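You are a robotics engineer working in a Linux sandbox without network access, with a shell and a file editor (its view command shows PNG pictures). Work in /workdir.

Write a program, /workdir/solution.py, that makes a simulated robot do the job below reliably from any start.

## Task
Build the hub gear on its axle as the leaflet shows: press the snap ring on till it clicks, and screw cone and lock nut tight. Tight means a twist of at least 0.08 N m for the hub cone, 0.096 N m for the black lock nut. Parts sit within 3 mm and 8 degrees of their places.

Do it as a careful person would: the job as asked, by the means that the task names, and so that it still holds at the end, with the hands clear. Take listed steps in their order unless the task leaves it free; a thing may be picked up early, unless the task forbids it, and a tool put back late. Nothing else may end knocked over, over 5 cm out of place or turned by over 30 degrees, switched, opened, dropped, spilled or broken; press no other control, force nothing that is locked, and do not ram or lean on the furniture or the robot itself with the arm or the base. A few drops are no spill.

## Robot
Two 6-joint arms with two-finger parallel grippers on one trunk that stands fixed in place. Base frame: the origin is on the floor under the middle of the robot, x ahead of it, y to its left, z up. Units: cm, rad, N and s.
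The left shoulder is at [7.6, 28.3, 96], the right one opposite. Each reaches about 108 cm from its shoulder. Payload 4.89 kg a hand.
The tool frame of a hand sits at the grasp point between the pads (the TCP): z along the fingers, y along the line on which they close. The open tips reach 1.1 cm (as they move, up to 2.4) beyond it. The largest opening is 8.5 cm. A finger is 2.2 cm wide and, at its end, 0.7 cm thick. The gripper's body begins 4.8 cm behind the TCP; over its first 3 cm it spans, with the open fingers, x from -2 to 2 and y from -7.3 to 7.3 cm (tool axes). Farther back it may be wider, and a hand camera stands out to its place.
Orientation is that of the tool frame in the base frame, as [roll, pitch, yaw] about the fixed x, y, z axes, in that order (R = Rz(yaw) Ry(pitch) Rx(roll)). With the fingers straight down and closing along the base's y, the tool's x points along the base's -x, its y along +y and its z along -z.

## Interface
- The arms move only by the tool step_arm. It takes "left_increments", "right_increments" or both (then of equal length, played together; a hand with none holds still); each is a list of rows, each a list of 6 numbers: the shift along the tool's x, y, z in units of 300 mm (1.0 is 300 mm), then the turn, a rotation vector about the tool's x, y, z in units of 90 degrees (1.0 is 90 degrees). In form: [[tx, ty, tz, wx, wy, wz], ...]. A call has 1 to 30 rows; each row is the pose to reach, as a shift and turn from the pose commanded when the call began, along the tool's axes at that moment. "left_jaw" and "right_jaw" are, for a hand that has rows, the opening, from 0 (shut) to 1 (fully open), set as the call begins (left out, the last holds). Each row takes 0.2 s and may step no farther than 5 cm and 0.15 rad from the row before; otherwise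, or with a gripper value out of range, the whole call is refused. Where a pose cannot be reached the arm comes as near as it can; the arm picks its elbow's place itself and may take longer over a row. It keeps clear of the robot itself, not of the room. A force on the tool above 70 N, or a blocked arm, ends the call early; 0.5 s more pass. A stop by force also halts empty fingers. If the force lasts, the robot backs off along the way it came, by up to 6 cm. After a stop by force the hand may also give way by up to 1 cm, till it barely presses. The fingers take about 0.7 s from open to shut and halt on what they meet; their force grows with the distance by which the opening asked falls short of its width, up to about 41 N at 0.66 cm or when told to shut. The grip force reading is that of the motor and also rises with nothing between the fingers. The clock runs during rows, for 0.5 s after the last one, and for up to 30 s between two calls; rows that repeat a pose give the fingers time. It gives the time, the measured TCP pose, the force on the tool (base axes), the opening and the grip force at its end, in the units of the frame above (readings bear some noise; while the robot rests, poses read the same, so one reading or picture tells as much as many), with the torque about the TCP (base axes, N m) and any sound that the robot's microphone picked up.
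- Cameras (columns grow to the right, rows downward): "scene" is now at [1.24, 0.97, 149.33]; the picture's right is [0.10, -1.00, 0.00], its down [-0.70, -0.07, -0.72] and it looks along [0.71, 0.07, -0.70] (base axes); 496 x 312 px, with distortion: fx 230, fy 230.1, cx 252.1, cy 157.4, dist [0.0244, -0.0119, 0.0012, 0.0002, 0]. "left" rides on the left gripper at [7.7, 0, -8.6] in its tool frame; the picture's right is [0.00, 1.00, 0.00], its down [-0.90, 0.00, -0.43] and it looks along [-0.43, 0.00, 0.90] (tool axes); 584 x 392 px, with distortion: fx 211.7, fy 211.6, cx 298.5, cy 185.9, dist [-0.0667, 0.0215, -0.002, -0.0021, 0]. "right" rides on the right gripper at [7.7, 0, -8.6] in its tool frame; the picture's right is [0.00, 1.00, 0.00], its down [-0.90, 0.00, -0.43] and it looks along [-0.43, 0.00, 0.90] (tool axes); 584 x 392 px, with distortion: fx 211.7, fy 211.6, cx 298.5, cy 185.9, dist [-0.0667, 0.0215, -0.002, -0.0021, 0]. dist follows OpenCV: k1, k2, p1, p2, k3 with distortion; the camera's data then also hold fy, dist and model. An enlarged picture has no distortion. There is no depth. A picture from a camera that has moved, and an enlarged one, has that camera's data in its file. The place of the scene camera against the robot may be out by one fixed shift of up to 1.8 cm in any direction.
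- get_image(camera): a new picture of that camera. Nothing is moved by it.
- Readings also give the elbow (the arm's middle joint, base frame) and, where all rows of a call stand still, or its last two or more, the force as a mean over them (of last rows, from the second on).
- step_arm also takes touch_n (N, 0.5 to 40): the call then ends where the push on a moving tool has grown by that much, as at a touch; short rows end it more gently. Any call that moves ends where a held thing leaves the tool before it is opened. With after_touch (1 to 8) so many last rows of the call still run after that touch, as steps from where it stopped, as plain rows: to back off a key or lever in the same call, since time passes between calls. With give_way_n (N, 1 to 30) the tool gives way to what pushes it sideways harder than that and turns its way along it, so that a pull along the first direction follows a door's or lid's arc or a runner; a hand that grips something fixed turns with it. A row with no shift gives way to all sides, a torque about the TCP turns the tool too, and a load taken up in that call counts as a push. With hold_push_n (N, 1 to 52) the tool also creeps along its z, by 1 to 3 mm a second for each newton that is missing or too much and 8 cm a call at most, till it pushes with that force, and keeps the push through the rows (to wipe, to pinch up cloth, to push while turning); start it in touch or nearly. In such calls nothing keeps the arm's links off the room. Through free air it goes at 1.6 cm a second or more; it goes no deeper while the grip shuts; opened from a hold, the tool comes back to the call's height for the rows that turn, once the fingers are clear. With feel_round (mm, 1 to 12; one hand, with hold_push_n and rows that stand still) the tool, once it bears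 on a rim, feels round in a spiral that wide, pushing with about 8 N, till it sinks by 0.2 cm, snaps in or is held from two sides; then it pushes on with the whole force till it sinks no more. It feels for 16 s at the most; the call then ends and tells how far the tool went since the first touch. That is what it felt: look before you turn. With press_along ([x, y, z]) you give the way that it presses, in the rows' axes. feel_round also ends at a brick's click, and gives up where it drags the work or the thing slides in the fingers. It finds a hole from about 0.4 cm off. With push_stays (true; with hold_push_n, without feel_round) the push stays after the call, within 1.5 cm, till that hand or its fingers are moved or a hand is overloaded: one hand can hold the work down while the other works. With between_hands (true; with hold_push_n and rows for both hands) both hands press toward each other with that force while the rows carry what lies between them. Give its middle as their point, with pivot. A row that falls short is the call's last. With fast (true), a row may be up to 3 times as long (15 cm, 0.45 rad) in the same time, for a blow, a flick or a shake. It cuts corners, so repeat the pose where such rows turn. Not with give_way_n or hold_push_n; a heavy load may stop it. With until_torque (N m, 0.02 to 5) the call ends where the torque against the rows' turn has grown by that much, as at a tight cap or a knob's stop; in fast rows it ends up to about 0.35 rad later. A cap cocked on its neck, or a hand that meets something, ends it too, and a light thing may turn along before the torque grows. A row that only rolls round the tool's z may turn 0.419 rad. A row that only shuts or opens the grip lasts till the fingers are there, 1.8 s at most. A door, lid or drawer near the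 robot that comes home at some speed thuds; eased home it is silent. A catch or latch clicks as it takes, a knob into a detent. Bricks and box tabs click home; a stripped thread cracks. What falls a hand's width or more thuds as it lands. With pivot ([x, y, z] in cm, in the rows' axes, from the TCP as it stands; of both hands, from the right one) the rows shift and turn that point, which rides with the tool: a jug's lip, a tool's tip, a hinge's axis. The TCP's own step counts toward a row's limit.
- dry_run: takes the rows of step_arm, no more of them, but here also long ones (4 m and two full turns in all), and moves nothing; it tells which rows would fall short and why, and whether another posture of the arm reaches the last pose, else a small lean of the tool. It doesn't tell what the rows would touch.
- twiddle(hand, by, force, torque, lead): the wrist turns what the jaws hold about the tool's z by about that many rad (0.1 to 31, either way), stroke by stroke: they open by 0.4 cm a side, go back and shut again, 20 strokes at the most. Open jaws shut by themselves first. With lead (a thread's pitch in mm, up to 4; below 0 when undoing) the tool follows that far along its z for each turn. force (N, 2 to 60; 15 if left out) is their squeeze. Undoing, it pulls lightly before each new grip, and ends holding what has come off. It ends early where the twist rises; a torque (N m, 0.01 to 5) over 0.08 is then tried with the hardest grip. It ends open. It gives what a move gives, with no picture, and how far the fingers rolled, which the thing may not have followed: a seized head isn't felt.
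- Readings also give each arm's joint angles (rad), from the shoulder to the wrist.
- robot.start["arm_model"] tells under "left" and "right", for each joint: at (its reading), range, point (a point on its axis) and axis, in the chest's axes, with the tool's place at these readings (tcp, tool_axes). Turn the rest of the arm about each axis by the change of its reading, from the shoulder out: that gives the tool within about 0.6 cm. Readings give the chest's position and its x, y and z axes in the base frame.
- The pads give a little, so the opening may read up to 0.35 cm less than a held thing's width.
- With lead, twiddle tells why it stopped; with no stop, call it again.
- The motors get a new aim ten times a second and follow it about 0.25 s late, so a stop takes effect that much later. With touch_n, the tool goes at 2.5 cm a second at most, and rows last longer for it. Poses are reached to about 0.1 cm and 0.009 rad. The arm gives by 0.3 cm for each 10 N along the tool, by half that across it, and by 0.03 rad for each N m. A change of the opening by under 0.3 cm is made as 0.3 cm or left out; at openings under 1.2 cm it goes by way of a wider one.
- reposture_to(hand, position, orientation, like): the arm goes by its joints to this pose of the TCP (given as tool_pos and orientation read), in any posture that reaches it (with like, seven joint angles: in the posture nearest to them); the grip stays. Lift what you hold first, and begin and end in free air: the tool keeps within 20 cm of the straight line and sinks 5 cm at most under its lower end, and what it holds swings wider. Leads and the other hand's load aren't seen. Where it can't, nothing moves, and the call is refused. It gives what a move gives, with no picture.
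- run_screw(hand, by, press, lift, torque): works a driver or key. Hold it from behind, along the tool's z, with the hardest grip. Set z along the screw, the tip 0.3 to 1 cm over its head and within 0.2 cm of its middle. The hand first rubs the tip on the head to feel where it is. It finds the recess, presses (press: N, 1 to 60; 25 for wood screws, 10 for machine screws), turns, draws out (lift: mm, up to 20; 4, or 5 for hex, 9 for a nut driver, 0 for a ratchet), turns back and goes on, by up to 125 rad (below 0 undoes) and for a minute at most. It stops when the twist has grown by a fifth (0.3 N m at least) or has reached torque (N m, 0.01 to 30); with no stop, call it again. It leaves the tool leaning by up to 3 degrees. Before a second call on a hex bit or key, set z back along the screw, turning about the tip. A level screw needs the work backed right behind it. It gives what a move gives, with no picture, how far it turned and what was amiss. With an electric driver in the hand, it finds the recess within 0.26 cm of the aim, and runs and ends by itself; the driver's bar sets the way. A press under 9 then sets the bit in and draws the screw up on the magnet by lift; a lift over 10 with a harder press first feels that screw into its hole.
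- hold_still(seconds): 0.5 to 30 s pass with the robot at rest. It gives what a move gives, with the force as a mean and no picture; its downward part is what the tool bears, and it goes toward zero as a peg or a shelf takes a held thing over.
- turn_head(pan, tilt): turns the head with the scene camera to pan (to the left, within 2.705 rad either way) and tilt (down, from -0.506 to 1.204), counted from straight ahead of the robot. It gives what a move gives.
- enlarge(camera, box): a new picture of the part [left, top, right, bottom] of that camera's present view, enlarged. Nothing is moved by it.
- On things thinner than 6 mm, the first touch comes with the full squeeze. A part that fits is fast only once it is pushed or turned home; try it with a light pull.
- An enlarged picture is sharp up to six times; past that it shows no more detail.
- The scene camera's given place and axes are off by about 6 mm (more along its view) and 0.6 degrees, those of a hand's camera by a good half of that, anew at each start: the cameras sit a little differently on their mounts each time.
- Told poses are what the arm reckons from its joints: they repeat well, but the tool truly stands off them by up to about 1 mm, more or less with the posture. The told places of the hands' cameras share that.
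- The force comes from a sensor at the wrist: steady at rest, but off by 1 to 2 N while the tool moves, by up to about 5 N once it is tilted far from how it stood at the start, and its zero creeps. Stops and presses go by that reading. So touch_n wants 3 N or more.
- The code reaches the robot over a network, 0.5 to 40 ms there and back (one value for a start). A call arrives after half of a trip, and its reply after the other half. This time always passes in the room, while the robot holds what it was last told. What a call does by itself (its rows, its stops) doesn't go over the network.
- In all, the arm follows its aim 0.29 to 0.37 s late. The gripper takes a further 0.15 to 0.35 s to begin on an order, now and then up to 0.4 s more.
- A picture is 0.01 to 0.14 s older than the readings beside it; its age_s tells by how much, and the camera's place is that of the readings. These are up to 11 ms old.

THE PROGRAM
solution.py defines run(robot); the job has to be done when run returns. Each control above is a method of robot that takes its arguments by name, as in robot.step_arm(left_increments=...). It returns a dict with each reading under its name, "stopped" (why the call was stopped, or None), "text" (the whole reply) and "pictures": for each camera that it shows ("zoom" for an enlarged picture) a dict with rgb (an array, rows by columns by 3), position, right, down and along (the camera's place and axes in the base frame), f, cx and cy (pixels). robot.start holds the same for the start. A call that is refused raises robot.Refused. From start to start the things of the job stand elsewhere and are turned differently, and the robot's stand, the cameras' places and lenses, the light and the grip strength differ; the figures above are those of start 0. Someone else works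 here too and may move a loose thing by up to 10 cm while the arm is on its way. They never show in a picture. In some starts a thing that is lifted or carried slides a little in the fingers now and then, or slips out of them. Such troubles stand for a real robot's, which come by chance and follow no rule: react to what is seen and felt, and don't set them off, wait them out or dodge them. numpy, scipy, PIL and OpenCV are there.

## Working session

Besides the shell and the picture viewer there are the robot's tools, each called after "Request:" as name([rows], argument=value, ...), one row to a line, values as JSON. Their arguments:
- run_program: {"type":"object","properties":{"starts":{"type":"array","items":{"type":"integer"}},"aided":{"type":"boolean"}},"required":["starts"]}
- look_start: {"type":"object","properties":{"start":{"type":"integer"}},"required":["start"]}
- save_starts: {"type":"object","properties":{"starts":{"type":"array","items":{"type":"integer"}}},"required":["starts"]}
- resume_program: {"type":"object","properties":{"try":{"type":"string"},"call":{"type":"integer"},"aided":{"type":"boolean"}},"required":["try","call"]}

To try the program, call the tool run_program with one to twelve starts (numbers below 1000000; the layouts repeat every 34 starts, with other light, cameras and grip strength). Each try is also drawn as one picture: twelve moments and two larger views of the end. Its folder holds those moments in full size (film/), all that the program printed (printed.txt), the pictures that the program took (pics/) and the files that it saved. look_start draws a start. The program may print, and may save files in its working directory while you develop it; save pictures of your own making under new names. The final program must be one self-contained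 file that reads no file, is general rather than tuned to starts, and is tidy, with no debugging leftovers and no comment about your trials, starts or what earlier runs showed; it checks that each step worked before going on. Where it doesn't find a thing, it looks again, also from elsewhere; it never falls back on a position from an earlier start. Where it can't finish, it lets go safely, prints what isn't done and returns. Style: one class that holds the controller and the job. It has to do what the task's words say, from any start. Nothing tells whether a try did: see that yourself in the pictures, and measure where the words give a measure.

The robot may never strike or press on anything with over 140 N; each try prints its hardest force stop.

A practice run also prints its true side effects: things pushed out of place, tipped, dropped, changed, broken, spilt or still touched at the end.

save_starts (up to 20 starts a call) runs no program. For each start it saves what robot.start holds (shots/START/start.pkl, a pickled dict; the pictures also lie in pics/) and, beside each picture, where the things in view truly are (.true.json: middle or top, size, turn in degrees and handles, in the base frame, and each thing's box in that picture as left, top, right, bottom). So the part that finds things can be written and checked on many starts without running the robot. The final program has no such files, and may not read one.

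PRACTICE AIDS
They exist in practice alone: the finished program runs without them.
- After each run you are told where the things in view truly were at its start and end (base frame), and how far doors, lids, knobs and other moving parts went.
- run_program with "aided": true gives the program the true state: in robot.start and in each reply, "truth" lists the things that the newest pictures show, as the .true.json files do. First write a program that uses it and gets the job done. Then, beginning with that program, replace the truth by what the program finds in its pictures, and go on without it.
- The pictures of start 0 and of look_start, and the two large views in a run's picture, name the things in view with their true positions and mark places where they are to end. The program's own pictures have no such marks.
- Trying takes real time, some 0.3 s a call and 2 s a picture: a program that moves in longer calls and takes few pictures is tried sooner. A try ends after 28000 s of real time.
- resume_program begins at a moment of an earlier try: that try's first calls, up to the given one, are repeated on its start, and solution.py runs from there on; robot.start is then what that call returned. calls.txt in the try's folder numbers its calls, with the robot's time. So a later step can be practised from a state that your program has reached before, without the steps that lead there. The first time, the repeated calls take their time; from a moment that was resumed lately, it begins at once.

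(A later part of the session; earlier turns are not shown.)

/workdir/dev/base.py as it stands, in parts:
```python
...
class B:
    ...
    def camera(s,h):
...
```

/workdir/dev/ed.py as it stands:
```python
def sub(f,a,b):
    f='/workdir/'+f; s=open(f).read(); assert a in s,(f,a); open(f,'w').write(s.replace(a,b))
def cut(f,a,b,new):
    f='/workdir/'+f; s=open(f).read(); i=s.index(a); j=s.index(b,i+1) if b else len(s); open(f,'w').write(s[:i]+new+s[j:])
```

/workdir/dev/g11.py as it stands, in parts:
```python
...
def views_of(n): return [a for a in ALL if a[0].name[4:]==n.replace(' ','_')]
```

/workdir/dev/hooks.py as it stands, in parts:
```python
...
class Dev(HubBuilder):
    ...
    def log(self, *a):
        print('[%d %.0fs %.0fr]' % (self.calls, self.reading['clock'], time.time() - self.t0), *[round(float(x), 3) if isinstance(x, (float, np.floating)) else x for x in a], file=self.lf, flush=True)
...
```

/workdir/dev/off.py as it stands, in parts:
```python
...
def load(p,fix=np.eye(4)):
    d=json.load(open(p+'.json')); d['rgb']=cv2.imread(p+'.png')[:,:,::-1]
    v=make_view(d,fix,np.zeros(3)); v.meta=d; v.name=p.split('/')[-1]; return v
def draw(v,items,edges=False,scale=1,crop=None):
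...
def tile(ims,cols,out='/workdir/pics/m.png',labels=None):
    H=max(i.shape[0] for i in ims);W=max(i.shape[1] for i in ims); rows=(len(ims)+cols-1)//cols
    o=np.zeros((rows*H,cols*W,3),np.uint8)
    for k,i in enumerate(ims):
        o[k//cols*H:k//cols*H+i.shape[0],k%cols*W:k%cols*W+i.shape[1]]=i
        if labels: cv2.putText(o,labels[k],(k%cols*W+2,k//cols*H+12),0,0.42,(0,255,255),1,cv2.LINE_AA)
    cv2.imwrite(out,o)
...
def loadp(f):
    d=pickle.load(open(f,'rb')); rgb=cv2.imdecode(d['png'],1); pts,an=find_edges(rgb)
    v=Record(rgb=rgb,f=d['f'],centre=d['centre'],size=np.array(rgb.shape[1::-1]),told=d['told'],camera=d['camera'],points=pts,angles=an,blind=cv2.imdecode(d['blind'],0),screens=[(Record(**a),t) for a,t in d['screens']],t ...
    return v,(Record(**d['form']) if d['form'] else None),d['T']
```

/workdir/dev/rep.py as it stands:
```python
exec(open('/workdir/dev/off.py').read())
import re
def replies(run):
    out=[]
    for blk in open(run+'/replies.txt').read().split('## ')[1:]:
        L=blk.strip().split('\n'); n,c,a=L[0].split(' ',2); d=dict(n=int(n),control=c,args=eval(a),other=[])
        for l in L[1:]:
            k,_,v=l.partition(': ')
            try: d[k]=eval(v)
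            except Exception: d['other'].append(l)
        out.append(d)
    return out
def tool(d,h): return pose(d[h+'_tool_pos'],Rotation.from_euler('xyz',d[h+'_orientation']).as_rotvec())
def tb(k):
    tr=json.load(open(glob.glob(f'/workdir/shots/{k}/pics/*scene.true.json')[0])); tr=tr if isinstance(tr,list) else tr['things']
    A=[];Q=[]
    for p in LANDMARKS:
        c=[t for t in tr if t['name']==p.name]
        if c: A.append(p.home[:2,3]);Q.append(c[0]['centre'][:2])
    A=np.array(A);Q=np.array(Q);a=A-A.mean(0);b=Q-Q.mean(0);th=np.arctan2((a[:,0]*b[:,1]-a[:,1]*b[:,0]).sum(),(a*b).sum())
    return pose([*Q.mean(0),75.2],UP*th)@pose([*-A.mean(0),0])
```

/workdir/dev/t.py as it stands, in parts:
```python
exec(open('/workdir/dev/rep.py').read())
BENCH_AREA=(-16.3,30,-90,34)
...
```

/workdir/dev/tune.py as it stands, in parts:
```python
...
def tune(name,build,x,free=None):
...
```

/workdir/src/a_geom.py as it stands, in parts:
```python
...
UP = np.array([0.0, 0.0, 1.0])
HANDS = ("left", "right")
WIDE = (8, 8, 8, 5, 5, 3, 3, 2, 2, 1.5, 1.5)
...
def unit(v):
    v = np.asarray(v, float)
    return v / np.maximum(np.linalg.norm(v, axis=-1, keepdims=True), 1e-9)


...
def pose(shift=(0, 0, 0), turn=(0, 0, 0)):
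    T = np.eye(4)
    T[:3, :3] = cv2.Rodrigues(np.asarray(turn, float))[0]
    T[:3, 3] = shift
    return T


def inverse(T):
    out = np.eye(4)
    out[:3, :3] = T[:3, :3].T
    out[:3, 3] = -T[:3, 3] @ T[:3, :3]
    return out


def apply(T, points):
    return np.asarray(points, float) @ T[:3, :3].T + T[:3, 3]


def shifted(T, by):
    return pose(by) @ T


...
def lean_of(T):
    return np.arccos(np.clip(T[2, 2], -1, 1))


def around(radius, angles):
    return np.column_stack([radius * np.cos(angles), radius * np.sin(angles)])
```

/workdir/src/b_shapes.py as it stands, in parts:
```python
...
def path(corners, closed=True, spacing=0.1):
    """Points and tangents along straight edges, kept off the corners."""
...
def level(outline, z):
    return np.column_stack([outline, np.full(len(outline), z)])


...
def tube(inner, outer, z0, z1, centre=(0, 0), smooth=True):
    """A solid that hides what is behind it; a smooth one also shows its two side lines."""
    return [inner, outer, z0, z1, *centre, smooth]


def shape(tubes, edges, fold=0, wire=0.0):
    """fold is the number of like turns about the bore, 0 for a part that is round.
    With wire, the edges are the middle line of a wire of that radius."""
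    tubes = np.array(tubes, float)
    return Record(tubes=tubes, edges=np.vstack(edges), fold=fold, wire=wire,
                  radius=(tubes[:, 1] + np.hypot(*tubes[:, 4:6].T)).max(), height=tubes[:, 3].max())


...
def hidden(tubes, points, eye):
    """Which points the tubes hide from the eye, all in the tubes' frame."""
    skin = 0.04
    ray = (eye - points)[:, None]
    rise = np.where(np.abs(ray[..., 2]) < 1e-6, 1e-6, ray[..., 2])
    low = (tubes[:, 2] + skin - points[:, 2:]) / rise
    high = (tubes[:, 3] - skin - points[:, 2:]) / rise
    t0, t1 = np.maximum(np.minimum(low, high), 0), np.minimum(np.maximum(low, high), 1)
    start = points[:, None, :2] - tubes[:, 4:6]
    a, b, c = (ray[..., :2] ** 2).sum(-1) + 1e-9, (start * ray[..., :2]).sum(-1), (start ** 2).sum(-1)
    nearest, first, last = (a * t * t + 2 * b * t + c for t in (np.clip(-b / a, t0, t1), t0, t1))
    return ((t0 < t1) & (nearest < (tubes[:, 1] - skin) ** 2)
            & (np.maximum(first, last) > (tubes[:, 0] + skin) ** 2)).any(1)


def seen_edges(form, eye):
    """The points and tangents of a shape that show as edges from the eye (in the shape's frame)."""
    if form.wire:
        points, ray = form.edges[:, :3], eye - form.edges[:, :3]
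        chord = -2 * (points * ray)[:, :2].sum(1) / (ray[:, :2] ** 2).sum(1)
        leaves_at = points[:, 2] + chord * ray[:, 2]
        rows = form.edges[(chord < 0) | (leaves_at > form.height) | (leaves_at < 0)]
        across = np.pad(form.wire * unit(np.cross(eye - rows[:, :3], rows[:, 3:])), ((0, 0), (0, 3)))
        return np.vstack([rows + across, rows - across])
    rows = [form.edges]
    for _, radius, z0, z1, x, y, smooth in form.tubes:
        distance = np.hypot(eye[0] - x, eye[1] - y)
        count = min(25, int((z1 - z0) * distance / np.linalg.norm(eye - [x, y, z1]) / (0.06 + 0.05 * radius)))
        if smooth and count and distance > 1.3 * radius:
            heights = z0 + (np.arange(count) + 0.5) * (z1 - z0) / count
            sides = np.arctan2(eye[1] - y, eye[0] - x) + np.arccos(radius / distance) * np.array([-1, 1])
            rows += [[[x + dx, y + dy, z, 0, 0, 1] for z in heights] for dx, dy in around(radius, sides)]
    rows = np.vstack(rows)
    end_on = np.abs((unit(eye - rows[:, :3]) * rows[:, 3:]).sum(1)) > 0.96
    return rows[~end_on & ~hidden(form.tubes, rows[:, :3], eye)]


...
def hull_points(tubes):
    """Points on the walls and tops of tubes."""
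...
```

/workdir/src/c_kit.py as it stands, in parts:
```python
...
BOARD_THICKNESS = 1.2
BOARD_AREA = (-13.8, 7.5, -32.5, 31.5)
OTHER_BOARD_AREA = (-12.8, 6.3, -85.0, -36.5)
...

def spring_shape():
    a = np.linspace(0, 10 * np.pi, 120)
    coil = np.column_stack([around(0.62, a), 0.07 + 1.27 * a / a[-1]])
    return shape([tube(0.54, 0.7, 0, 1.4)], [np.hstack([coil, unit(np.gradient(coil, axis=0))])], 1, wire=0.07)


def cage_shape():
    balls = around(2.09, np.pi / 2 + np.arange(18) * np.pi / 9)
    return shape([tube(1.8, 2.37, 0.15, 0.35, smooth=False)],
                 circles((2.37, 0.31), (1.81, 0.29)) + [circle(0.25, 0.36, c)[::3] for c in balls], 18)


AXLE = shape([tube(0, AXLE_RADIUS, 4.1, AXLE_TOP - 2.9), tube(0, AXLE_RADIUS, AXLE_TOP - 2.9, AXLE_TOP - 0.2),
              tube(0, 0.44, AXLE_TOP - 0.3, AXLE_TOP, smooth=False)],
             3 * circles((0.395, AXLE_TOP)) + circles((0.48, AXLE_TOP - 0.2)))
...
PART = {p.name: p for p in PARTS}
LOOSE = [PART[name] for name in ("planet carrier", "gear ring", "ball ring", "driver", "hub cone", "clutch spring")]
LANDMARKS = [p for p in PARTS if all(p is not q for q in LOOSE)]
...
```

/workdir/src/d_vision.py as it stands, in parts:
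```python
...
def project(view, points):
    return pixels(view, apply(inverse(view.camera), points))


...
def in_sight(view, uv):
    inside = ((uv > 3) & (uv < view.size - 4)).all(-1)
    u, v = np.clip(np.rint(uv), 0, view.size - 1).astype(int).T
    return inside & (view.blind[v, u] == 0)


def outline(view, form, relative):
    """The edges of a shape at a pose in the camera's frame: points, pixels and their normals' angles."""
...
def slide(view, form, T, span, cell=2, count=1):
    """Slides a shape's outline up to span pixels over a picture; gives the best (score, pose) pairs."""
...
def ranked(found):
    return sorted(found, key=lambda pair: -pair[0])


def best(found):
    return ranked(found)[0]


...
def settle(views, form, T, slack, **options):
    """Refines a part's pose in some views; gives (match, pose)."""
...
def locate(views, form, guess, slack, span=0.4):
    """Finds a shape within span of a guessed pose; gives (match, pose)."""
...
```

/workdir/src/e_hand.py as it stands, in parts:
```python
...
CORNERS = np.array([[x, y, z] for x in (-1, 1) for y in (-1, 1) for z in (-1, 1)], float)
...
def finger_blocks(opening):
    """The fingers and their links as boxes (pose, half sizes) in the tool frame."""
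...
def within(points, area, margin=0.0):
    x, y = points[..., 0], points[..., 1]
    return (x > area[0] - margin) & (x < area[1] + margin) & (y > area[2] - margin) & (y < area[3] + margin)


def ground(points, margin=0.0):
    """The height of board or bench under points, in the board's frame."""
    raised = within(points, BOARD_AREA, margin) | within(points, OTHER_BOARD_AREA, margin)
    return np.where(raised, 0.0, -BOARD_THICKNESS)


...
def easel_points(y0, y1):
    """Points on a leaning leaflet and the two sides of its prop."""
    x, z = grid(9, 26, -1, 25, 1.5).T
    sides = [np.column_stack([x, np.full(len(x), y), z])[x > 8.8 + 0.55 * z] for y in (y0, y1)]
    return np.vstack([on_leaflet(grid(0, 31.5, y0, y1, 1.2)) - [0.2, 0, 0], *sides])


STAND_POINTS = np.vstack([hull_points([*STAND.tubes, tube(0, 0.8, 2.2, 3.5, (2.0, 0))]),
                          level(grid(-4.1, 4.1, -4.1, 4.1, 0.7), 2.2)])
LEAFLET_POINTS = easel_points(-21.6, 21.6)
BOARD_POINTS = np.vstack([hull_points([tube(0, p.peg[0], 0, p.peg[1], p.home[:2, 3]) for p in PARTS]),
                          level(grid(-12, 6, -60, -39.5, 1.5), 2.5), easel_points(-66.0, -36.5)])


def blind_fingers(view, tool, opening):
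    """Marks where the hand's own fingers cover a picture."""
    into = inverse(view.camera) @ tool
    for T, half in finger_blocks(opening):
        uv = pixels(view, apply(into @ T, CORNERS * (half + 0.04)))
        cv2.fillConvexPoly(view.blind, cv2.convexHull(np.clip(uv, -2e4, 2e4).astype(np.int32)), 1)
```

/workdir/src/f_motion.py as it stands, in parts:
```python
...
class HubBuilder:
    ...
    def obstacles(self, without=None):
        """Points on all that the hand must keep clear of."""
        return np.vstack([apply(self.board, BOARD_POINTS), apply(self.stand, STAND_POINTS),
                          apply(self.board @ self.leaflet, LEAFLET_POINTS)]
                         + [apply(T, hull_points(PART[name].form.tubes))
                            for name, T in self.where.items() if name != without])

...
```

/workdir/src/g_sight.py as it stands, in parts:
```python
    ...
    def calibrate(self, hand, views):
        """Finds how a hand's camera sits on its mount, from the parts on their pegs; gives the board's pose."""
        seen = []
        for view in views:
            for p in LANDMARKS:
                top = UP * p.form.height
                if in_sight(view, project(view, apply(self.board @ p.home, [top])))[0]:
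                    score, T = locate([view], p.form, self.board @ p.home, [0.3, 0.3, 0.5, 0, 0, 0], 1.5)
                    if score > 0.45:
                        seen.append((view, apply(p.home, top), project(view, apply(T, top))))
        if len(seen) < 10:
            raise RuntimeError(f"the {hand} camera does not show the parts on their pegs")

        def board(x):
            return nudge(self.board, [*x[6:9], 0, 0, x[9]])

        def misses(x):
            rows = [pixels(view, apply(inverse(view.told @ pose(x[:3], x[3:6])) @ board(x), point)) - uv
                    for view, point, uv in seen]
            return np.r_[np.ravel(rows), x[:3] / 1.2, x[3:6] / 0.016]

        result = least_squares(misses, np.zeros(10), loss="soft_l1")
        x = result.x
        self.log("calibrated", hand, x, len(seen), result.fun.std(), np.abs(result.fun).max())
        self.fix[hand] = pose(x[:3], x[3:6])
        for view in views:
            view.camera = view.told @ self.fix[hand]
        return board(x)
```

View /workdir/pics/m.png

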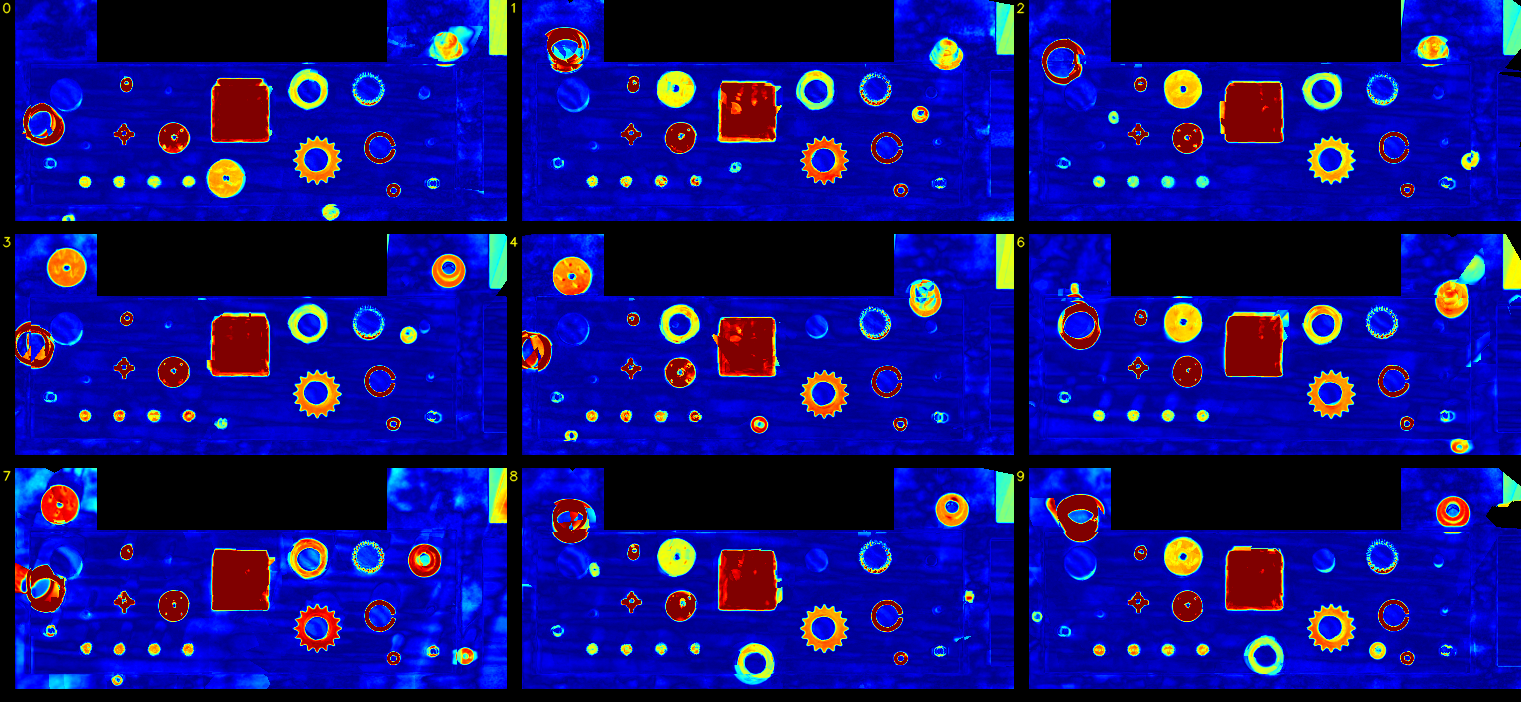

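```bash
cd /workdir && python3 - <<'E'
exec(open('dev/ed.py').read())
sub('src/c_kit.py','BOARD_AREA = (-13.8','BENCH_AREA = (-16.3, 24.0, -48.0, 34.0)\nBOARD_AREA = (-13.8')
sub('src/e_hand.py','''2.5), easel_points(-66.0, -36.5)])''','''2.5), OTHER_LEAFLET_POINTS])''')
sub('src/e_hand.py','''BOARD_POINTS =''','''OTHER_LEAFLET_POINTS = easel_points(-66.0, -36.5)
BOARD_POINTS =''')
cut('src/e_hand.py','def blind_fingers',None,'''def cover(mask, view, points):
    """Marks in a mask what a convex thing with these points covers of a view."""
    uv = np.clip(project(view, points), -2e4, 2e4)
    cv2.fillConvexPoly(mask, cv2.convexHull(uv.astype(np.int32)), 1)


def blind_fingers(view, tool, opening):
    """Marks where the hand's own fingers cover a picture."""
    view.blind[:] = 0
    view.hand = tool, opening
    for T, half in finger_blocks(opening):
        cover(view.blind, view, apply(tool @ T, CORNERS * (half + 0.04)))


# ---------------------------------------------------------------- finding loose parts

CELL = 0.15
CELLS = np.dstack(np.meshgrid(np.arange(BENCH_AREA[0] - 3, BENCH_AREA[1], CELL),
                              np.arange(BENCH_AREA[2], BENCH_AREA[3] + 3, CELL), indexing="ij"))


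def unlike_wood(views, board, known):
    """A map over CELLS: 1 where the tint is not that of board or bench, 0 where it is, nan where nothing shows.

    known lists the points of things that are left out."""
    floor = ground(CELLS)
    points = apply(board, np.dstack([CELLS, floor + 0.5]))
    total, weight = np.zeros(floor.shape), np.zeros(floor.shape)
    for view in views:
        mask = view.blind.copy()
        for thing in known:
            cover(mask, view, thing)
        u, v = np.moveaxis(project(view, points).astype(np.float32), 2, 0)
        seen = cv2.remap(1 - cv2.dilate(mask, np.ones((9, 9), np.uint8)), u, v, cv2.INTER_NEAREST) > 0
        seen &= within(CELLS, BENCH_AREA, -0.3)
        logs = np.log(cv2.GaussianBlur(view.rgb.astype(np.float32), (0, 0), 2) + 4)
        tint = cv2.remap(logs - logs.mean(2, keepdims=True), u, v, cv2.INTER_LINEAR)
        woods = [np.median(tint[kind], axis=0) for kind in (seen & (floor == 0), seen & (floor < 0)) if kind.sum() > 300]
        if woods:
            odd = np.min([np.linalg.norm(tint[seen] - wood, axis=1) for wood in woods], axis=0)
            steep = unit(view.camera[:3, 3] - points[seen])[:, 2] ** 8
            total[seen] += steep * np.clip(odd / 0.08 - 0.6, 0, 1)
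            weight[seen] += steep
    return total / np.where(weight > 0, weight, np.nan)


def spots_in(chart, radius, count):
    """Where on such a map a thing of this radius may lie, the likeliest first."""
    def mean_within(inner, outer):
        n = int(outer / CELL)
        distance = CELL * np.hypot(*np.mgrid[-n:n + 1, -n:n + 1])
        kernel = ((distance >= inner) & (distance <= outer)).astype(float)
        shown = cv2.filter2D(np.isfinite(chart).astype(float), -1, kernel)
        return cv2.filter2D(np.nan_to_num(chart), -1, kernel) / np.maximum(shown, 0.7 * kernel.sum())

    score, spots = mean_within(0.4 * radius, radius + 0.1) - 0.6 * mean_within(radius + 0.4, radius + 1.2), []
    while len(spots) < count and score.max() > 0.12:
        spots.append(CELLS[np.unravel_index(score.argmax(), score.shape)])
        score[np.linalg.norm(CELLS - spots[-1], axis=2) < 1.6 * radius + 0.4] = 0
    return spots


def set_down(form, T):
    """A pose in the board's frame, raised or lowered till the part rests on board or bench."""
    points = apply(T, hull_points(form.tubes))
    return shifted(T, UP * (ground(points, -0.15) - points[:, 2]).max())


def attitudes(form):
    """Ways in which a part may be turned, coarsely."""
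    spins = {1: 4, 4: 5, 6: 3}.get(form.fold, 1)
    for tilt, count in ((0, 1), (18, 8), (38, 12), (62, 12), (90, 16), (120, 12), (150, 8), (180, 1)):
        for x, y in around(np.radians(tilt), np.arange(count) * 2 * np.pi / count):
            for k in range(spins):
                yield pose(turn=[x, y, 0]) @ pose([0, 0, -form.height / 2], UP * 2 * np.pi * k / spins / max(form.fold, 1))


def recognise(views, board, form, spot, span=1.3):
    """Tries a shape in all attitudes at a spot on the board; gives (match, pose)."""
    point = apply(board, [*spot, ground(spot) + 0.6])
    rim = point + level(around(form.radius, np.arange(12) * np.pi / 6), 0)
    shown = [(in_sight(view, project(view, rim)).mean() * unit(view.camera[:3, 3] - point)[2], view) for view in views]
    views = [view for share, view in ranked(shown)[:4] if share > 0.4]
    if not views:
        return 0.0, pose(point)
    eye = views[0].camera[:3, 3]
    scale = views[0].f / apply(inverse(views[0].camera), point)[2]
    cell, hits = int(np.clip(scale / 12, 2, 6)), []
    for turn in attitudes(form):
        for score, T in slide(views[0], form, board @ set_down(form, shifted(turn, [*spot, 0])), span * scale, cell):
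            ray = eye - apply(T, UP * form.height / 2)
            rise = (board @ set_down(form, inverse(board) @ T) - T)[2, 3]
            hits.append((score - 0.02 * lean_of(T), shifted(T, ray * rise / ray[2])))
    slack = [1, 1, 0.4, 0.3, 0.3, 0.3]
    starts = ranked(hits)[:5] + ranked(hit for hit in hits if lean_of(hit[1]) < 0.8)[:4] + hits[:1]
    fits = [settle(views, form, settle(views[:1], form, T, slack, reaches=(3 * cell, 2 * cell, cell))[1], slack,
                   reaches=(5 * cell, 4 * cell, *WIDE)) for _, T in starts]
    return best((score - 0.02 * lean_of(T), T) for score, T in fits)
''')
sub('src/g_sight.py','''            view.camera = view.told @ self.fix[hand]
''','''            view.camera = view.told @ self.fix[hand]
            blind_fingers(view, *view.hand)
''')
open('dev/rep.py','a').write('''
def tiles(run):
    V=[loadp(f)[0] for f in sorted(glob.glob(run+'/*tile.pkl'))]
    st=eval(open(sorted(glob.glob(run+'/state_*'),key=os.path.getmtime)[0]).read())
    for v in V:
        h=min(HANDS,key=lambda h:np.abs((inverse(v.told)@v.camera-st['fix'][h])[:3,:3]).sum())
        blind_fingers(v,v.camera@inverse(np.array(st['mount'][h])@st['fix'][h]),8.5)
    return V,st
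def truths(k):
    th={}
    for f in glob.glob(f'/workdir/shots/{k%34}/pics/*.true.json'):
        for t in json.load(open(f))['things']: th[t['name']]=t
    return th
''')
E
cat > dev/search.py <<'E'
exec(open('/workdir/dev/rep.py').read())
ims=[];lab=[]
for run in sys.argv[2:]:
    V,st=tiles(run); k=int(run.split('start')[1]); B=np.array(st['board']); th=truths(k)
    known=[apply(B,STAND_POINTS[STAND_POINTS[:,2]<3.7]),apply(B,hull_points(AXLE.tubes)),apply(B@st['leaflet'],LEAFLET_POINTS),apply(B,OTHER_LEAFLET_POINTS)]+[apply(B@p.home,hull_points(p.form.tubes)) for p in LANDMARKS]
    for p in LOOSE:
        t0=time.time(); ch=unlike_wood(V,B,known); t1=time.time()
        F=[recognise(V,B,p.form,s) for s in spots_in(ch,p.form.radius,5)]
        m,T=best(F); known.append(apply(T,hull_points(p.form.tubes))); t=th.get(p.name)
        print(k,'%-15s'%p.name,np.array([f[0] for f in F]).round(2),'tilt %.0f'%np.degrees(lean_of(T)),t and (t['tilt'],(apply(T,UP*p.form.height/2)-t['centre']).round(2)),'rest %.2f'%(T-B@set_down(p.form,inverse(B)@T))[2,3],'%.1f %.1fs'%(t1-t0,time.time()-t1),flush=True)
        v=max(V,key=lambda v:len(outline(v,p.form,inverse(v.camera)@T)[0])); ims.append(draw(v,[(p.form,T)],crop=150)); lab.append('%d %.2f'%(k,m))
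tile(ims,6,out='/workdir/pics/%s.png'%sys.argv[1],labels=lab)
E
export OMP_NUM_THREADS=1; python3 dev/search.py a runs/013_start[0-4] > /tmp/a & python3 dev/search.py b runs/013_start[6-9] > /tmp/b; wait; cat /tmp/a /tmp/b; python3 -c "
exec(open('dev/off.py').read()); tile([cv2.imread('pics/%s.png'%c) for c in 'ab'],2)"
```

```text
0 planet carrier  [0.69 0.24 0.18 0.07 0.28] tilt 0 (0, array([ 0.01, -0.11, -0.01])) rest 0.03 0.6 6.8s
0 gear ring       [0.64 0.21 0.2  0.73 0.16] tilt 0 (0, array([ 0.02, -0.07, -0.02])) rest -0.01 0.5 1.9s
0 ball ring       [0.64 0.23 0.09 0.08 0.1 ] tilt 0 (0, array([-0.04, -0.05, -0.04])) rest -0.02 0.5 3.4s
0 driver          [0.66 0.09 0.1  0.08 0.09] tilt 23 (23, array([-0.03, -0.03,  0.02])) rest 0.02 0.6 2.8s
0 hub cone        [0.45 0.76 0.48 0.28 0.19] tilt 26 None rest -0.56 0.6 3.3s
0 clutch spring   [0.24 0.28 0.09 0.08 0.07] tilt 29 (0, array([  8.35, -66.57,   1.37])) rest -0.07 0.6 2.4s
1 planet carrier  [0.72 0.34 0.23 0.12 0.23] tilt 1 (0, array([ 0.02, -0.08,  0.04])) rest 0.04 0.5 7.2s
1 gear ring       [0.64 0.81 0.12 0.2  0.31] tilt 17 (17, array([ 0.08, -0.01, -0.08])) rest -0.07 0.5 1.6s
1 ball ring       [0.63 0.08 0.21 0.25 0.1 ] tilt 0 (0, array([ 0.03, -0.  , -0.  ])) rest -0.01 0.5 2.9s
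1 driver          [0.77 0.09 0.13 0.   0.  ] tilt 32 (32, array([ 0.01, -0.1 , -0.02])) rest -0.07 0.5 1.3s
1 hub cone        [0.82 0.35 0.18 0.15 0.12] tilt 2 None rest -0.04 0.5 3.1s
1 clutch spring   [0.09 0.36 0.1  0.28 0.23] tilt 25 (0, array([ -6.91, -42.21,   0.28])) rest 0.04 0.5 2.1s
2 planet carrier  [0.67 0.21 0.24 0.06 0.38] tilt 1 (0, array([-0.03, -0.04, -0.02])) rest -0.00 0.5 7.3s
2 gear ring       [0.6  0.18 0.13 0.75 0.1 ] tilt 4 (0, array([ 0.04, -0.02, -0.15])) rest -0.33 0.5 1.9s
2 ball ring       [0.59 0.07 0.21 0.1  0.08] tilt 1 (0, array([-0.06, -0.04,  0.06])) rest 0.05 0.5 3.5s
2 driver          [0.77 0.13 0.1  0.15 0.11] tilt 24 (24, array([-0.04, -0.04,  0.05])) rest 0.05 0.5 2.7s
2 hub cone        [0.89 0.21 0.24 0.18 0.3 ] tilt 2 None rest -0.15 0.5 2.9s
2 clutch spring   [0.36 0.08 0.07 0.61 0.13] tilt 16 (0, array([-0.02,  0.06,  0.43])) rest 0.28 0.5 2.7s
3 planet carrier  [0.63 0.25 0.29 0.08 0.37] tilt 1 (0, array([-0.03,  0.  , -0.04])) rest 0.00 0.5 6.6s
3 gear ring       [0.65 0.28 0.17 0.69 0.12] tilt 0 (0, array([ 0.  , -0.05, -0.02])) rest 0.02 0.5 1.8s
3 ball ring       [0.64 0.48 0.07 0.08 0.11] tilt 1 (0, array([ 0.09, -0.01, -0.08])) rest -0.06 0.5 3.3s
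3 driver          [0.89 0.12 0.1  0.22 0.09] tilt 1 (0, array([ 0.16, -0.08, -0.21])) rest -0.13 0.5 2.6s
3 hub cone        [0.77 0.5  0.45 0.14 0.22] tilt 1 None rest -0.08 0.5 3.1s
3 clutch spring   [0.5  0.15 0.24 0.16 0.69] tilt 19 (0, array([ 0.06, -0.11,  0.32])) rest 0.17 0.5 2.1s
4 planet carrier  [0.72 0.21 0.28 0.32 0.08] tilt 1 (0, array([-0.01, -0.  , -0.1 ])) rest -0.05 0.5 6.4s
4 gear ring       [0.68 0.28 0.84 0.25 0.13] tilt 25 (25, array([ 0.02,  0.04, -0.04])) rest 0.00 0.5 1.7s
4 ball ring       [0.68 0.34 0.07 0.13 0.11] tilt 0 (0, array([-0.03,  0.04, -0.08])) rest -0.03 0.5 3.3s
4 driver          [0.87 0.16 0.16 0.12 0.1 ] tilt 0 (0, array([ 0.01, -0.02,  0.04])) rest 0.04 0.5 2.2s
4 hub cone        [0.81 0.31 0.24 0.25 0.18] tilt 1 None rest -0.07 0.5 2.6s
4 clutch spring   [0.   0.09 0.28 0.13 0.12] tilt 25 (0, array([ 17.73, -65.01,   0.2 ])) rest 0.00 0.5 1.8s
6 planet carrier  [0.67 0.19 0.15 0.08 0.25] tilt 1 (0, array([-0.11,  0.04, -0.1 ])) rest 0.06 0.6 7.5s
6 gear ring       [0.25 0.36 0.21 0.8  0.12] tilt 0 (0, array([-0.08, -0.  , -0.14])) rest 0.02 0.5 2.0s
6 ball ring       [0.35 0.61 0.09 0.07 0.37] tilt 1 (0, array([-0.01, -0.  , -0.21])) rest -0.07 0.6 3.0s
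6 driver          [0.8  0.13 0.1  0.15 0.43] tilt 1 (0, array([ 0.01,  0.02, -0.08])) rest 0.05 0.6 2.6s
6 hub cone        [0.7  0.25 0.47 0.31 0.57] tilt 26 None rest -0.50 0.6 2.8s
6 clutch spring   [0.19 0.3  0.14 0.07 0.38] tilt 86 (90, array([ 0.13,  0.02, -0.11])) rest 0.02 0.5 2.3s
7 planet carrier  [0.61 0.31 0.25 0.24 0.1 ] tilt 1 (0, array([-0.01,  0.  ,  0.01])) rest 0.03 0.5 7.1s
7 gear ring       [0.63 0.81 0.3  0.62 0.16] tilt 0 (0, array([-0.04,  0.01, -0.01])) rest -0.03 0.5 2.0s
7 ball ring       [0.63 0.32 0.1  0.12 0.  ] tilt 2 (0, array([ 0.01, -0.01,  0.04])) rest -0.01 0.5 2.8s
7 driver          [0.77 0.25 0.12 0.18 0.  ] tilt 1 (0, array([-0.01, -0.03,  0.09])) rest 0.05 0.5 2.1s
7 hub cone        [0.78 0.34 0.2  0.2  0.53] tilt 1 None rest -0.13 0.5 2.5s
7 clutch spring   [0.08 0.33 0.33 0.62 0.12] tilt 12 (0, array([-0.08, -0.01,  0.39])) rest 0.27 0.5 2.4s
8 planet carrier  [0.73 0.25 0.32 0.32 0.08] tilt 0 (0, array([-0.03,  0.03, -0.01])) rest 0.02 0.5 6.7s
8 gear ring       [0.65 0.85 0.28 0.3  0.17] tilt 20 (20, array([0.  , 0.05, 0.03])) rest 0.03 0.5 1.7s
8 ball ring       [0.74 0.46 0.12 0.09 0.17] tilt 0 (0, array([ 0.06,  0.05, -0.04])) rest -0.02 0.5 2.8s
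8 driver          [0.86 0.12 0.08 0.09 0.2 ] tilt 1 (0, array([ 0.13,  0.01, -0.41])) rest -0.36 0.5 2.4s
8 hub cone        [0.18 0.18 0.22 0.2  0.17] tilt 130 None rest 0.19 0.5 3.1s
8 clutch spring   [0.34 0.23 0.08 0.09 0.31] tilt 25 (0, array([-18.11, -62.48,   0.13])) rest -0.10 0.5 2.1s
9 planet carrier  [0.64 0.27 0.33 0.4  0.06] tilt 1 (0, array([ 0.03, -0.06, -0.05])) rest -0.01 0.6 7.0s
9 gear ring       [0.88 0.28 0.5  0.16 0.15] tilt 18 (18, array([ 0.01, -0.11,  0.  ])) rest 0.01 0.5 1.8s
9 ball ring       [0.51 0.61 0.06 0.08 0.13] tilt 0 (0, array([-0.03, -0.09, -0.04])) rest 0.00 0.5 3.1s
9 driver          [0.9  0.09 0.1  0.15 0.09] tilt 1 (0, array([ 0.02, -0.05, -0.24])) rest -0.17 0.5 2.6s
9 hub cone        [0.84 0.2  0.3  0.22 0.12] tilt 0 None rest -0.01 0.5 3.2s
9 clutch spring   [0.09 0.19 0.11 0.08 0.12] tilt 62 (0, array([  2.89, -30.17,   1.35])) rest -0.06 0.6 2.7s
```

View /workdir/pics/m.png

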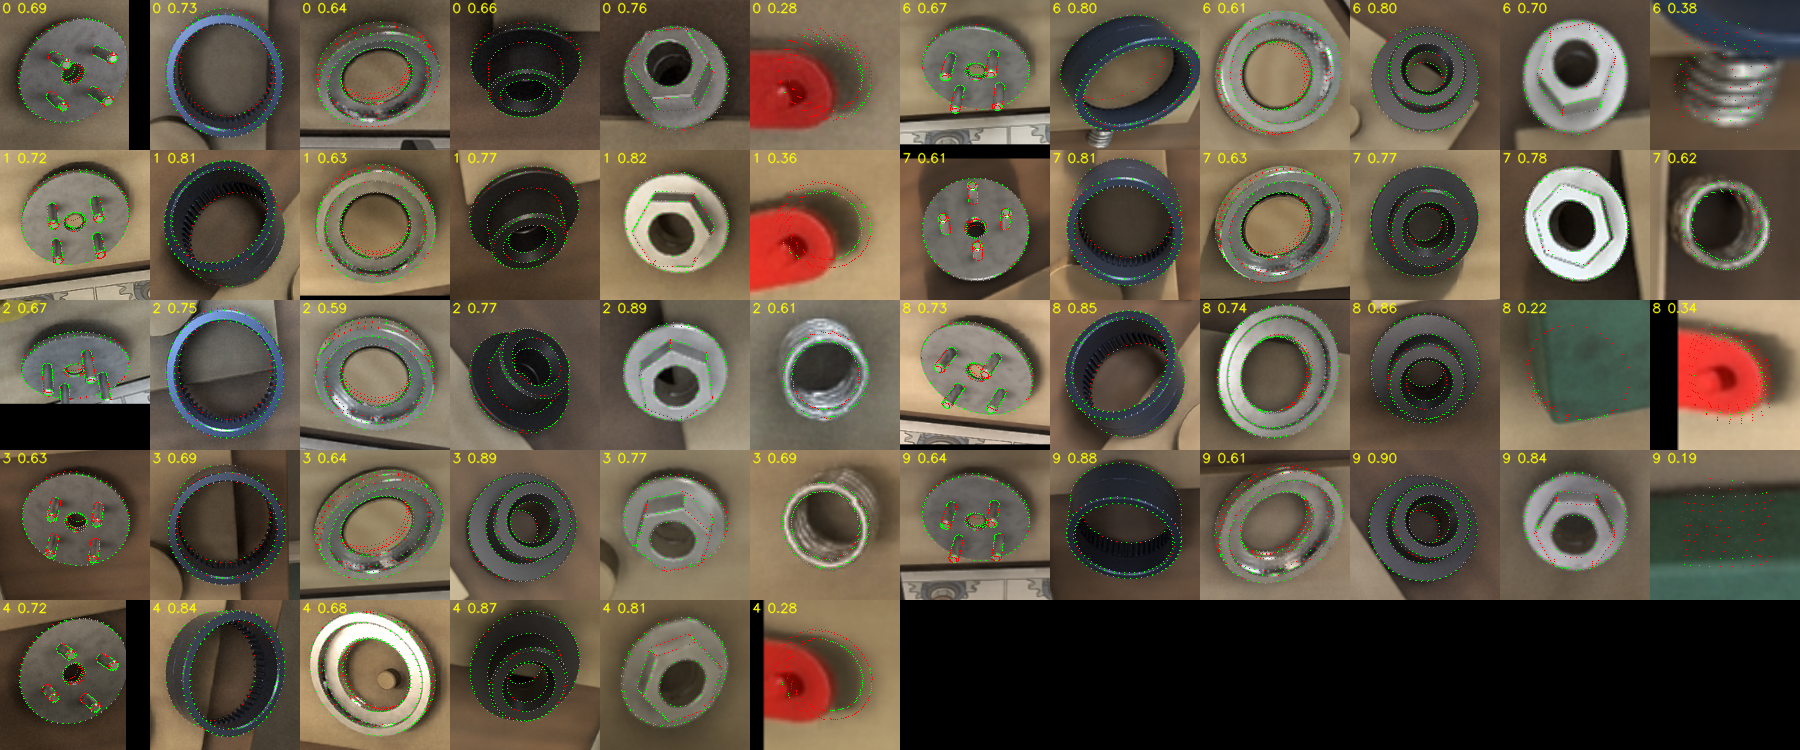

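```bash
cd /workdir && ls data/geo11 | grep -i spring; cat dev/g11.py dev/tune.py | head -70; cat > dev/t.py <<'E'
exec(open('/workdir/dev/rep.py').read())
ims=[];raw=[]
for f in sorted(glob.glob('runs/007*/*clutch_spring.pkl'))+sorted(glob.glob('data/geo11/*clutch_spring*.pkl'))[:3]:
    v,form,T=loadp(f); form=PART['clutch spring'].form
    m,T=best(locate([v],form,T@pose(turn=UP*a),[.3,.3,.02,.01,.01,.5]) for a in range(6))
    ims.append(draw(v,[(form,T)],crop=260)); v.blind[:]=1; raw.append(draw(v,[(form,T)],crop=260)); print(m)
tile(raw+ims,len(ims))
E
python3 dev/t.py
```

```text
080_clutch_spring.pkl
081_clutch_spring.pkl
082_clutch_spring.pkl
083_clutch_spring.pkl
084_spring_collar.pkl
085_spring_collar.pkl
086_spring_collar.pkl
087_spring_collar.pkl
exec(open('/workdir/dev/off.py').read())
st=eval(open('/workdir/data/geo11/state_213.txt').read())
ALL=[loadp(f) for f in sorted(glob.glob('/workdir/data/geo11/*.pkl'))]
BOARD={}
def recal(verbose=True):
  for h,items in (('right',[a for a in ALL if int(a[0].name[:3])<47]),('left',[a for a in ALL if int(a[0].name[:3])>=47])):
    B0=items[0][0].meta['board']; seen=[]
    for k,(v,form,T) in enumerate(items):
        for p in LANDMARKS:
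            if in_sight(v,project(v,apply(B0@p.home,[[0,0,.5]])))[0]:
                m,F=locate([v],p.form,B0@p.home,[.3,.3,.2,0,0,0],.4)
                if m>.5: seen.append((k,apply(p.home,UP*p.form.height),project(v,apply(F,UP*p.form.height))))
    def misses(x):
        B=nudge(B0,[*x[6:9],0,0,x[9]]); o=[]
        for k,P,uv in seen:
            v=items[k][0]; q=apply(inverse(v.told@pose(x[:3],x[3:6]))@B,P); o.append((pixels(v,q)+x[10:12]-uv)*q[2]/v.f/.02)
        return np.r_[np.ravel(o),x[10:12]/FREE]
    for FREE in (3,1e-3):
        r=least_squares(misses,np.zeros(12),loss='soft_l1'); x=r.x
        if verbose: print(h,x,len(seen),r.fun.std()*.02)
    BOARD[h]=nudge(B0,[*x[6:9],0,0,x[9]])
    if verbose: print(BOARD[h][:3,3],yaw_of(BOARD[h]))
    for v,_,_ in items: v.camera=v.told@pose(x[:3],x[3:6]); v.board=BOARD[h]
def views_of(n): return [a for a in ALL if a[0].name[4:]==n.replace(' ','_')]
exec(open('dev/g11.py').read())
for v,_,_ in ALL: v.centre=v.centre-.5
recal(False)
def soft(V,Ts,form):
    s=n=0
    for v,T in zip(V,Ts):
        _,uv,an=outline(v,form,inverse(v.camera)@T)
        if not len(uv): continue
        e,ok=nearest_edges(v,uv,an,3); d=((e-uv)*around(1,an)).sum(1)
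        s+=(ok*np.exp(-d**2/1.2)).sum(); n+=len(uv)
    return s/max(n,30)
def poses(name,form):
    it=views_of(name); V=[a[0] for a in it]
    m,F=locate(V,form,it[0][2],[.3,.3,.02,0,0,.1*bool(form.fold)])
    return V,[settle([v],form,F,[.03,.03,.002,0,0,0],reaches=(3,2,2,1.5))[1] for v in V]
def tune(name,build,x,free=None):
    x=np.array(x,float)
    for step in (.02,.01,.005):
        V,Ts=poses(name,build(*x)); best=soft(V,Ts,build(*x))
        for _ in range(4):
            for i in (free or range(len(x))):
                for d in (step,-step):
                    y=x.copy(); y[i]+=d; s=soft(V,Ts,build(*y))
                    if s>best: best,x=s,y
    print(name,x,round(best,3)); return x
def rzmap(name,form,marks,rr=None,zz=None,centre=(0,0),VT=None):
    V,Ts=VT or poses(name,form)
    rs=np.arange(*(rr or (max(form.tubes[:,0].min()-.2,.1),form.radius+.15)),.0125); zs=np.arange(*(zz or (-.15,form.height+.15)),.0125); im=np.zeros((len(zs),len(rs),3)); an=np.arange(60)*np.pi/30
    for c,(v,T) in enumerate(zip(V,Ts)):
        for i,z in enumerate(zs):
            p=np.stack([centre[0]+rs[:,None]*np.cos(an),centre[1]+rs[:,None]*np.sin(an),np.full((len(rs),60),z)],-1).reshape(-1,3)
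            t=np.tile(np.c_[-np.sin(an),np.cos(an),0*an],(len(rs),1))
            uv=project(v,apply(T,p)); d=project(v,apply(T,p+.01*t))-uv
            im[i,:,(0,1,1,2)[c%4]]+=nearest_edges(v,uv,np.arctan2(d[:,0],-d[:,1]),1.2)[1].reshape(len(rs),60).mean(1)*(1,.6,.6,1.2)[c%4]*4/len(V)
    k=min(460/len(rs),330/len(zs)); g=cv2.resize((255*np.clip(im*1.5,0,1)**1.5).astype(np.uint8)[::-1,:,::-1],None,fx=k,fy=k); H=g.shape[0]
    U=lambda r:int((r-rs[0]+.006)/.0125*k); W=lambda z:int(H-1-(z-zs[0]+.006)/.0125*k)
    for r in np.arange(np.ceil(rs[0]*5)/5,rs[-1],.2): g[::6,U(r)]=140; cv2.putText(g,'%.1f'%r,(U(r)-10,H-3),0,.36,(255,255,255))
    for z in np.arange(np.ceil(zs[0]*5)/5,zs[-1],.2): g[W(z),::6]=140; cv2.putText(g,'%.1f'%z,(0,W(z)+4),0,.36,(255,255,255))
    for r,z in marks: cv2.circle(g,(U(r),W(z)),4,(255,0,255),1)
    return g
def marks_of(form):
    e=form.edges; r=np.hypot(e[:,0],e[:,1]).round(3); u,c=np.unique(np.c_[r,e[:,2].round(3)][np.abs((e[:,:2]*e[:,3:5]).sum(1))<1e-6],axis=0,return_counts=True); return u[c>15]
0.5619469026548672
0.5238095238095238
0.4786729857819905
0.47058823529411764
0.6
0.5377358490566038
0.5330188679245284
```

View /workdir/pics/m.png

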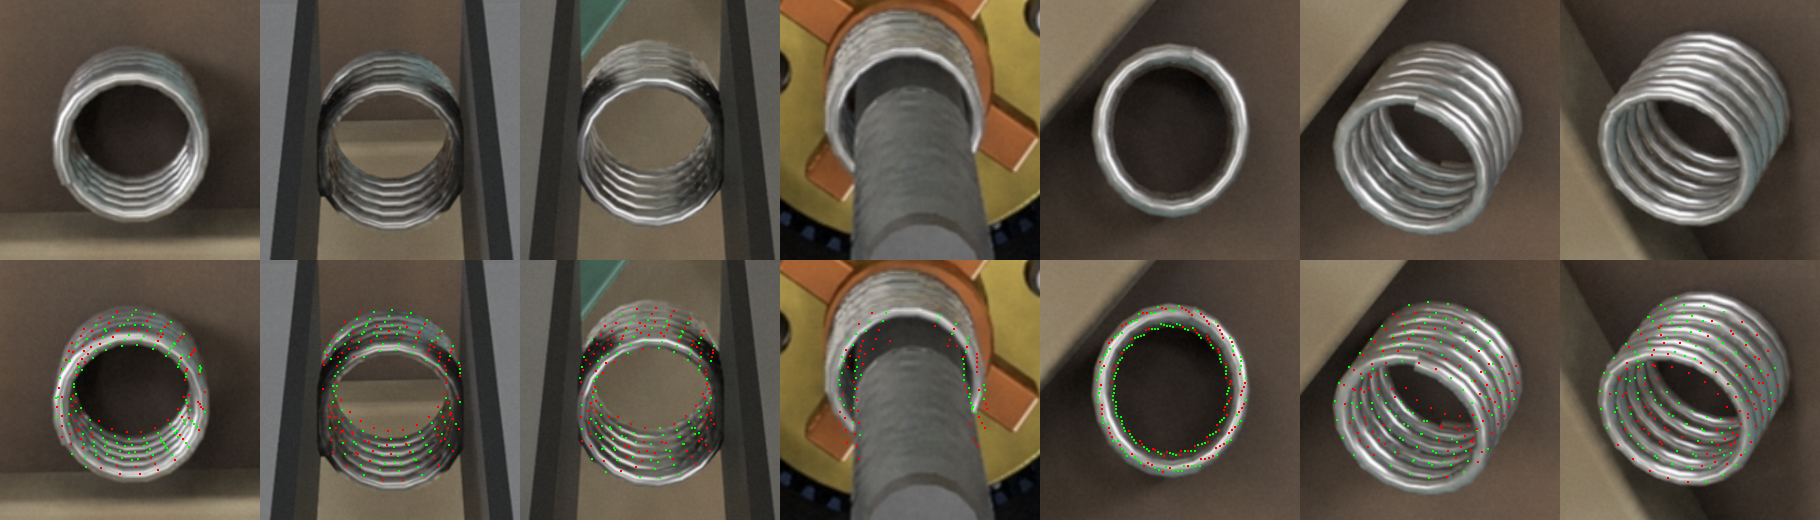

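```bash
cd /workdir && python3 - <<'E'
exec(open('dev/ed.py').read())
cut('src/b_shapes.py','    if form.wire:','    for _, radius, z0','''    rows = [form.edges]
    if form.wire:
        across = unit(np.cross(eye - form.edges[:, :3], form.edges[:, 3:]))
        rows = [form.edges + np.pad(side * form.wire * across, ((0, 0), (0, 3))) for side in (-1, 1)]
''')
sub('src/b_shapes.py','''    tubes = np.array(tubes, float)
    return Record(tubes=tubes, edges=np.vstack(edges), fold=fold, wire=wire,''','''    tubes = np.array(tubes, float)
    return Record(tubes=tubes, edges=np.vstack(edges), fold=fold, wire=wire, hull=hull_points(tubes),''')
cut('src/c_kit.py','def spring_shape','def cage_shape','''def spring_shape(r=0.62, w=0.075, z0=0.07, z1=1.33):
    turns = np.r_[np.linspace(0, 1, 36), np.linspace(4, 5, 48)]
    a = 2 * np.pi * turns
    coil = np.column_stack([around(r, a), z0 + (z1 - z0) / 5 * turns, -np.sin(a), np.cos(a), np.full(len(a), 0.065)])
    return shape([tube(0.52, r + w, 0.2, 1.1), tube(0.7, 0.7, 0, 1.4, smooth=False)], [coil], 1, wire=w)


''')
sub('src/b_shapes.py','return ((t0 < t1) &','return ((t0 < t1) & (tubes[:, 0] < tubes[:, 1]) &')
sub('src/e_hand.py','apply(T, hull_points(form.tubes))','apply(T, form.hull)')
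sub('src/f_motion.py','hull_points(PART[name].form.tubes)','PART[name].form.hull')
E
cat > dev/t.py <<'E'
exec(open('/workdir/dev/tune.py').read())
it=views_of('clutch spring'); V=[a[0] for a in it]; form=spring_shape()
R=[locate(V,form,it[0][2]@pose(turn=UP*a),[.3,.3,.02,0,0,.5]) for a in range(6)]; print([r[0] for r in R]); m,T=best(R); print((inverse(V[0].board)@T)[:3,3])
ALL=[(a[0],a[1],T) for a in it]
x=tune('clutch spring',spring_shape,[.62,.075,.07,1.33]); form=spring_shape(*x)
ims=[]
for f in sorted(glob.glob('runs/007*/*clutch_spring.pkl'))[:3]+sorted(glob.glob('data/geo11/*clutch_spring*.pkl')):
    v,_,T=loadp(f)
    R=[locate([v],form,T@pose(turn=UP*a),[.3,.3,.02,.01,.01,.5]) for a in range(6)]; m,T=best(R)
    m2,S=settle([v],form,T,[.3,.3,.3,.1,.1,.3])
    ims.append(draw(v,[(form,T)],crop=260)); print(np.round([r[0] for r in R],2),m2,(S-T)[:3,3],np.degrees(lean_of(S)))
tile(ims,len(ims))
E
python3 dev/t.py
```

```text
[np.float64(0.49217391304347824), np.float64(0.49137931034482757), np.float64(0.4886561954624782), np.float64(0.4708994708994709), np.float64(0.5205724508050089), np.float64(0.5185840707964602)]
[-4.721 32.491 -1.208]
clutch spring [0.62  0.075 0.055 1.35 ] 0.437
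[0.63 0.61 0.55 0.59 0.64 0.66] 0.6222222222222222 [0.012 0.016 0.119] 0.9447981122203511
[0.47 0.53 0.45 0.54 0.59 0.49] 0.6050420168067226 [ 0.001 -0.014 -0.009] 0.9093670717513066
[0.42 0.52 0.46 0.52 0.48 0.43] 0.5508474576271186 [ 0.019 -0.01   0.043] 1.9305244386970442
[0.61 0.64 0.62 0.65 0.66 0.64] 0.6710526315789473 [ 0.012 -0.011 -0.072] 1.3210524167220128
[0.55 0.52 0.51 0.44 0.48 0.53] 0.5611510791366906 [-0.064  0.004  0.108] 0.2150263450844905
[0.58 0.6  0.58 0.54 0.49 0.6 ] 0.6214285714285714 [-0.022  0.057  0.071] 1.0417440950267587
[0.55 0.52 0.49 0.48 0.47 0.52] 0.5620437956204379 [-0.015 -0.002 -0.   ] 1.0727719425459805
```

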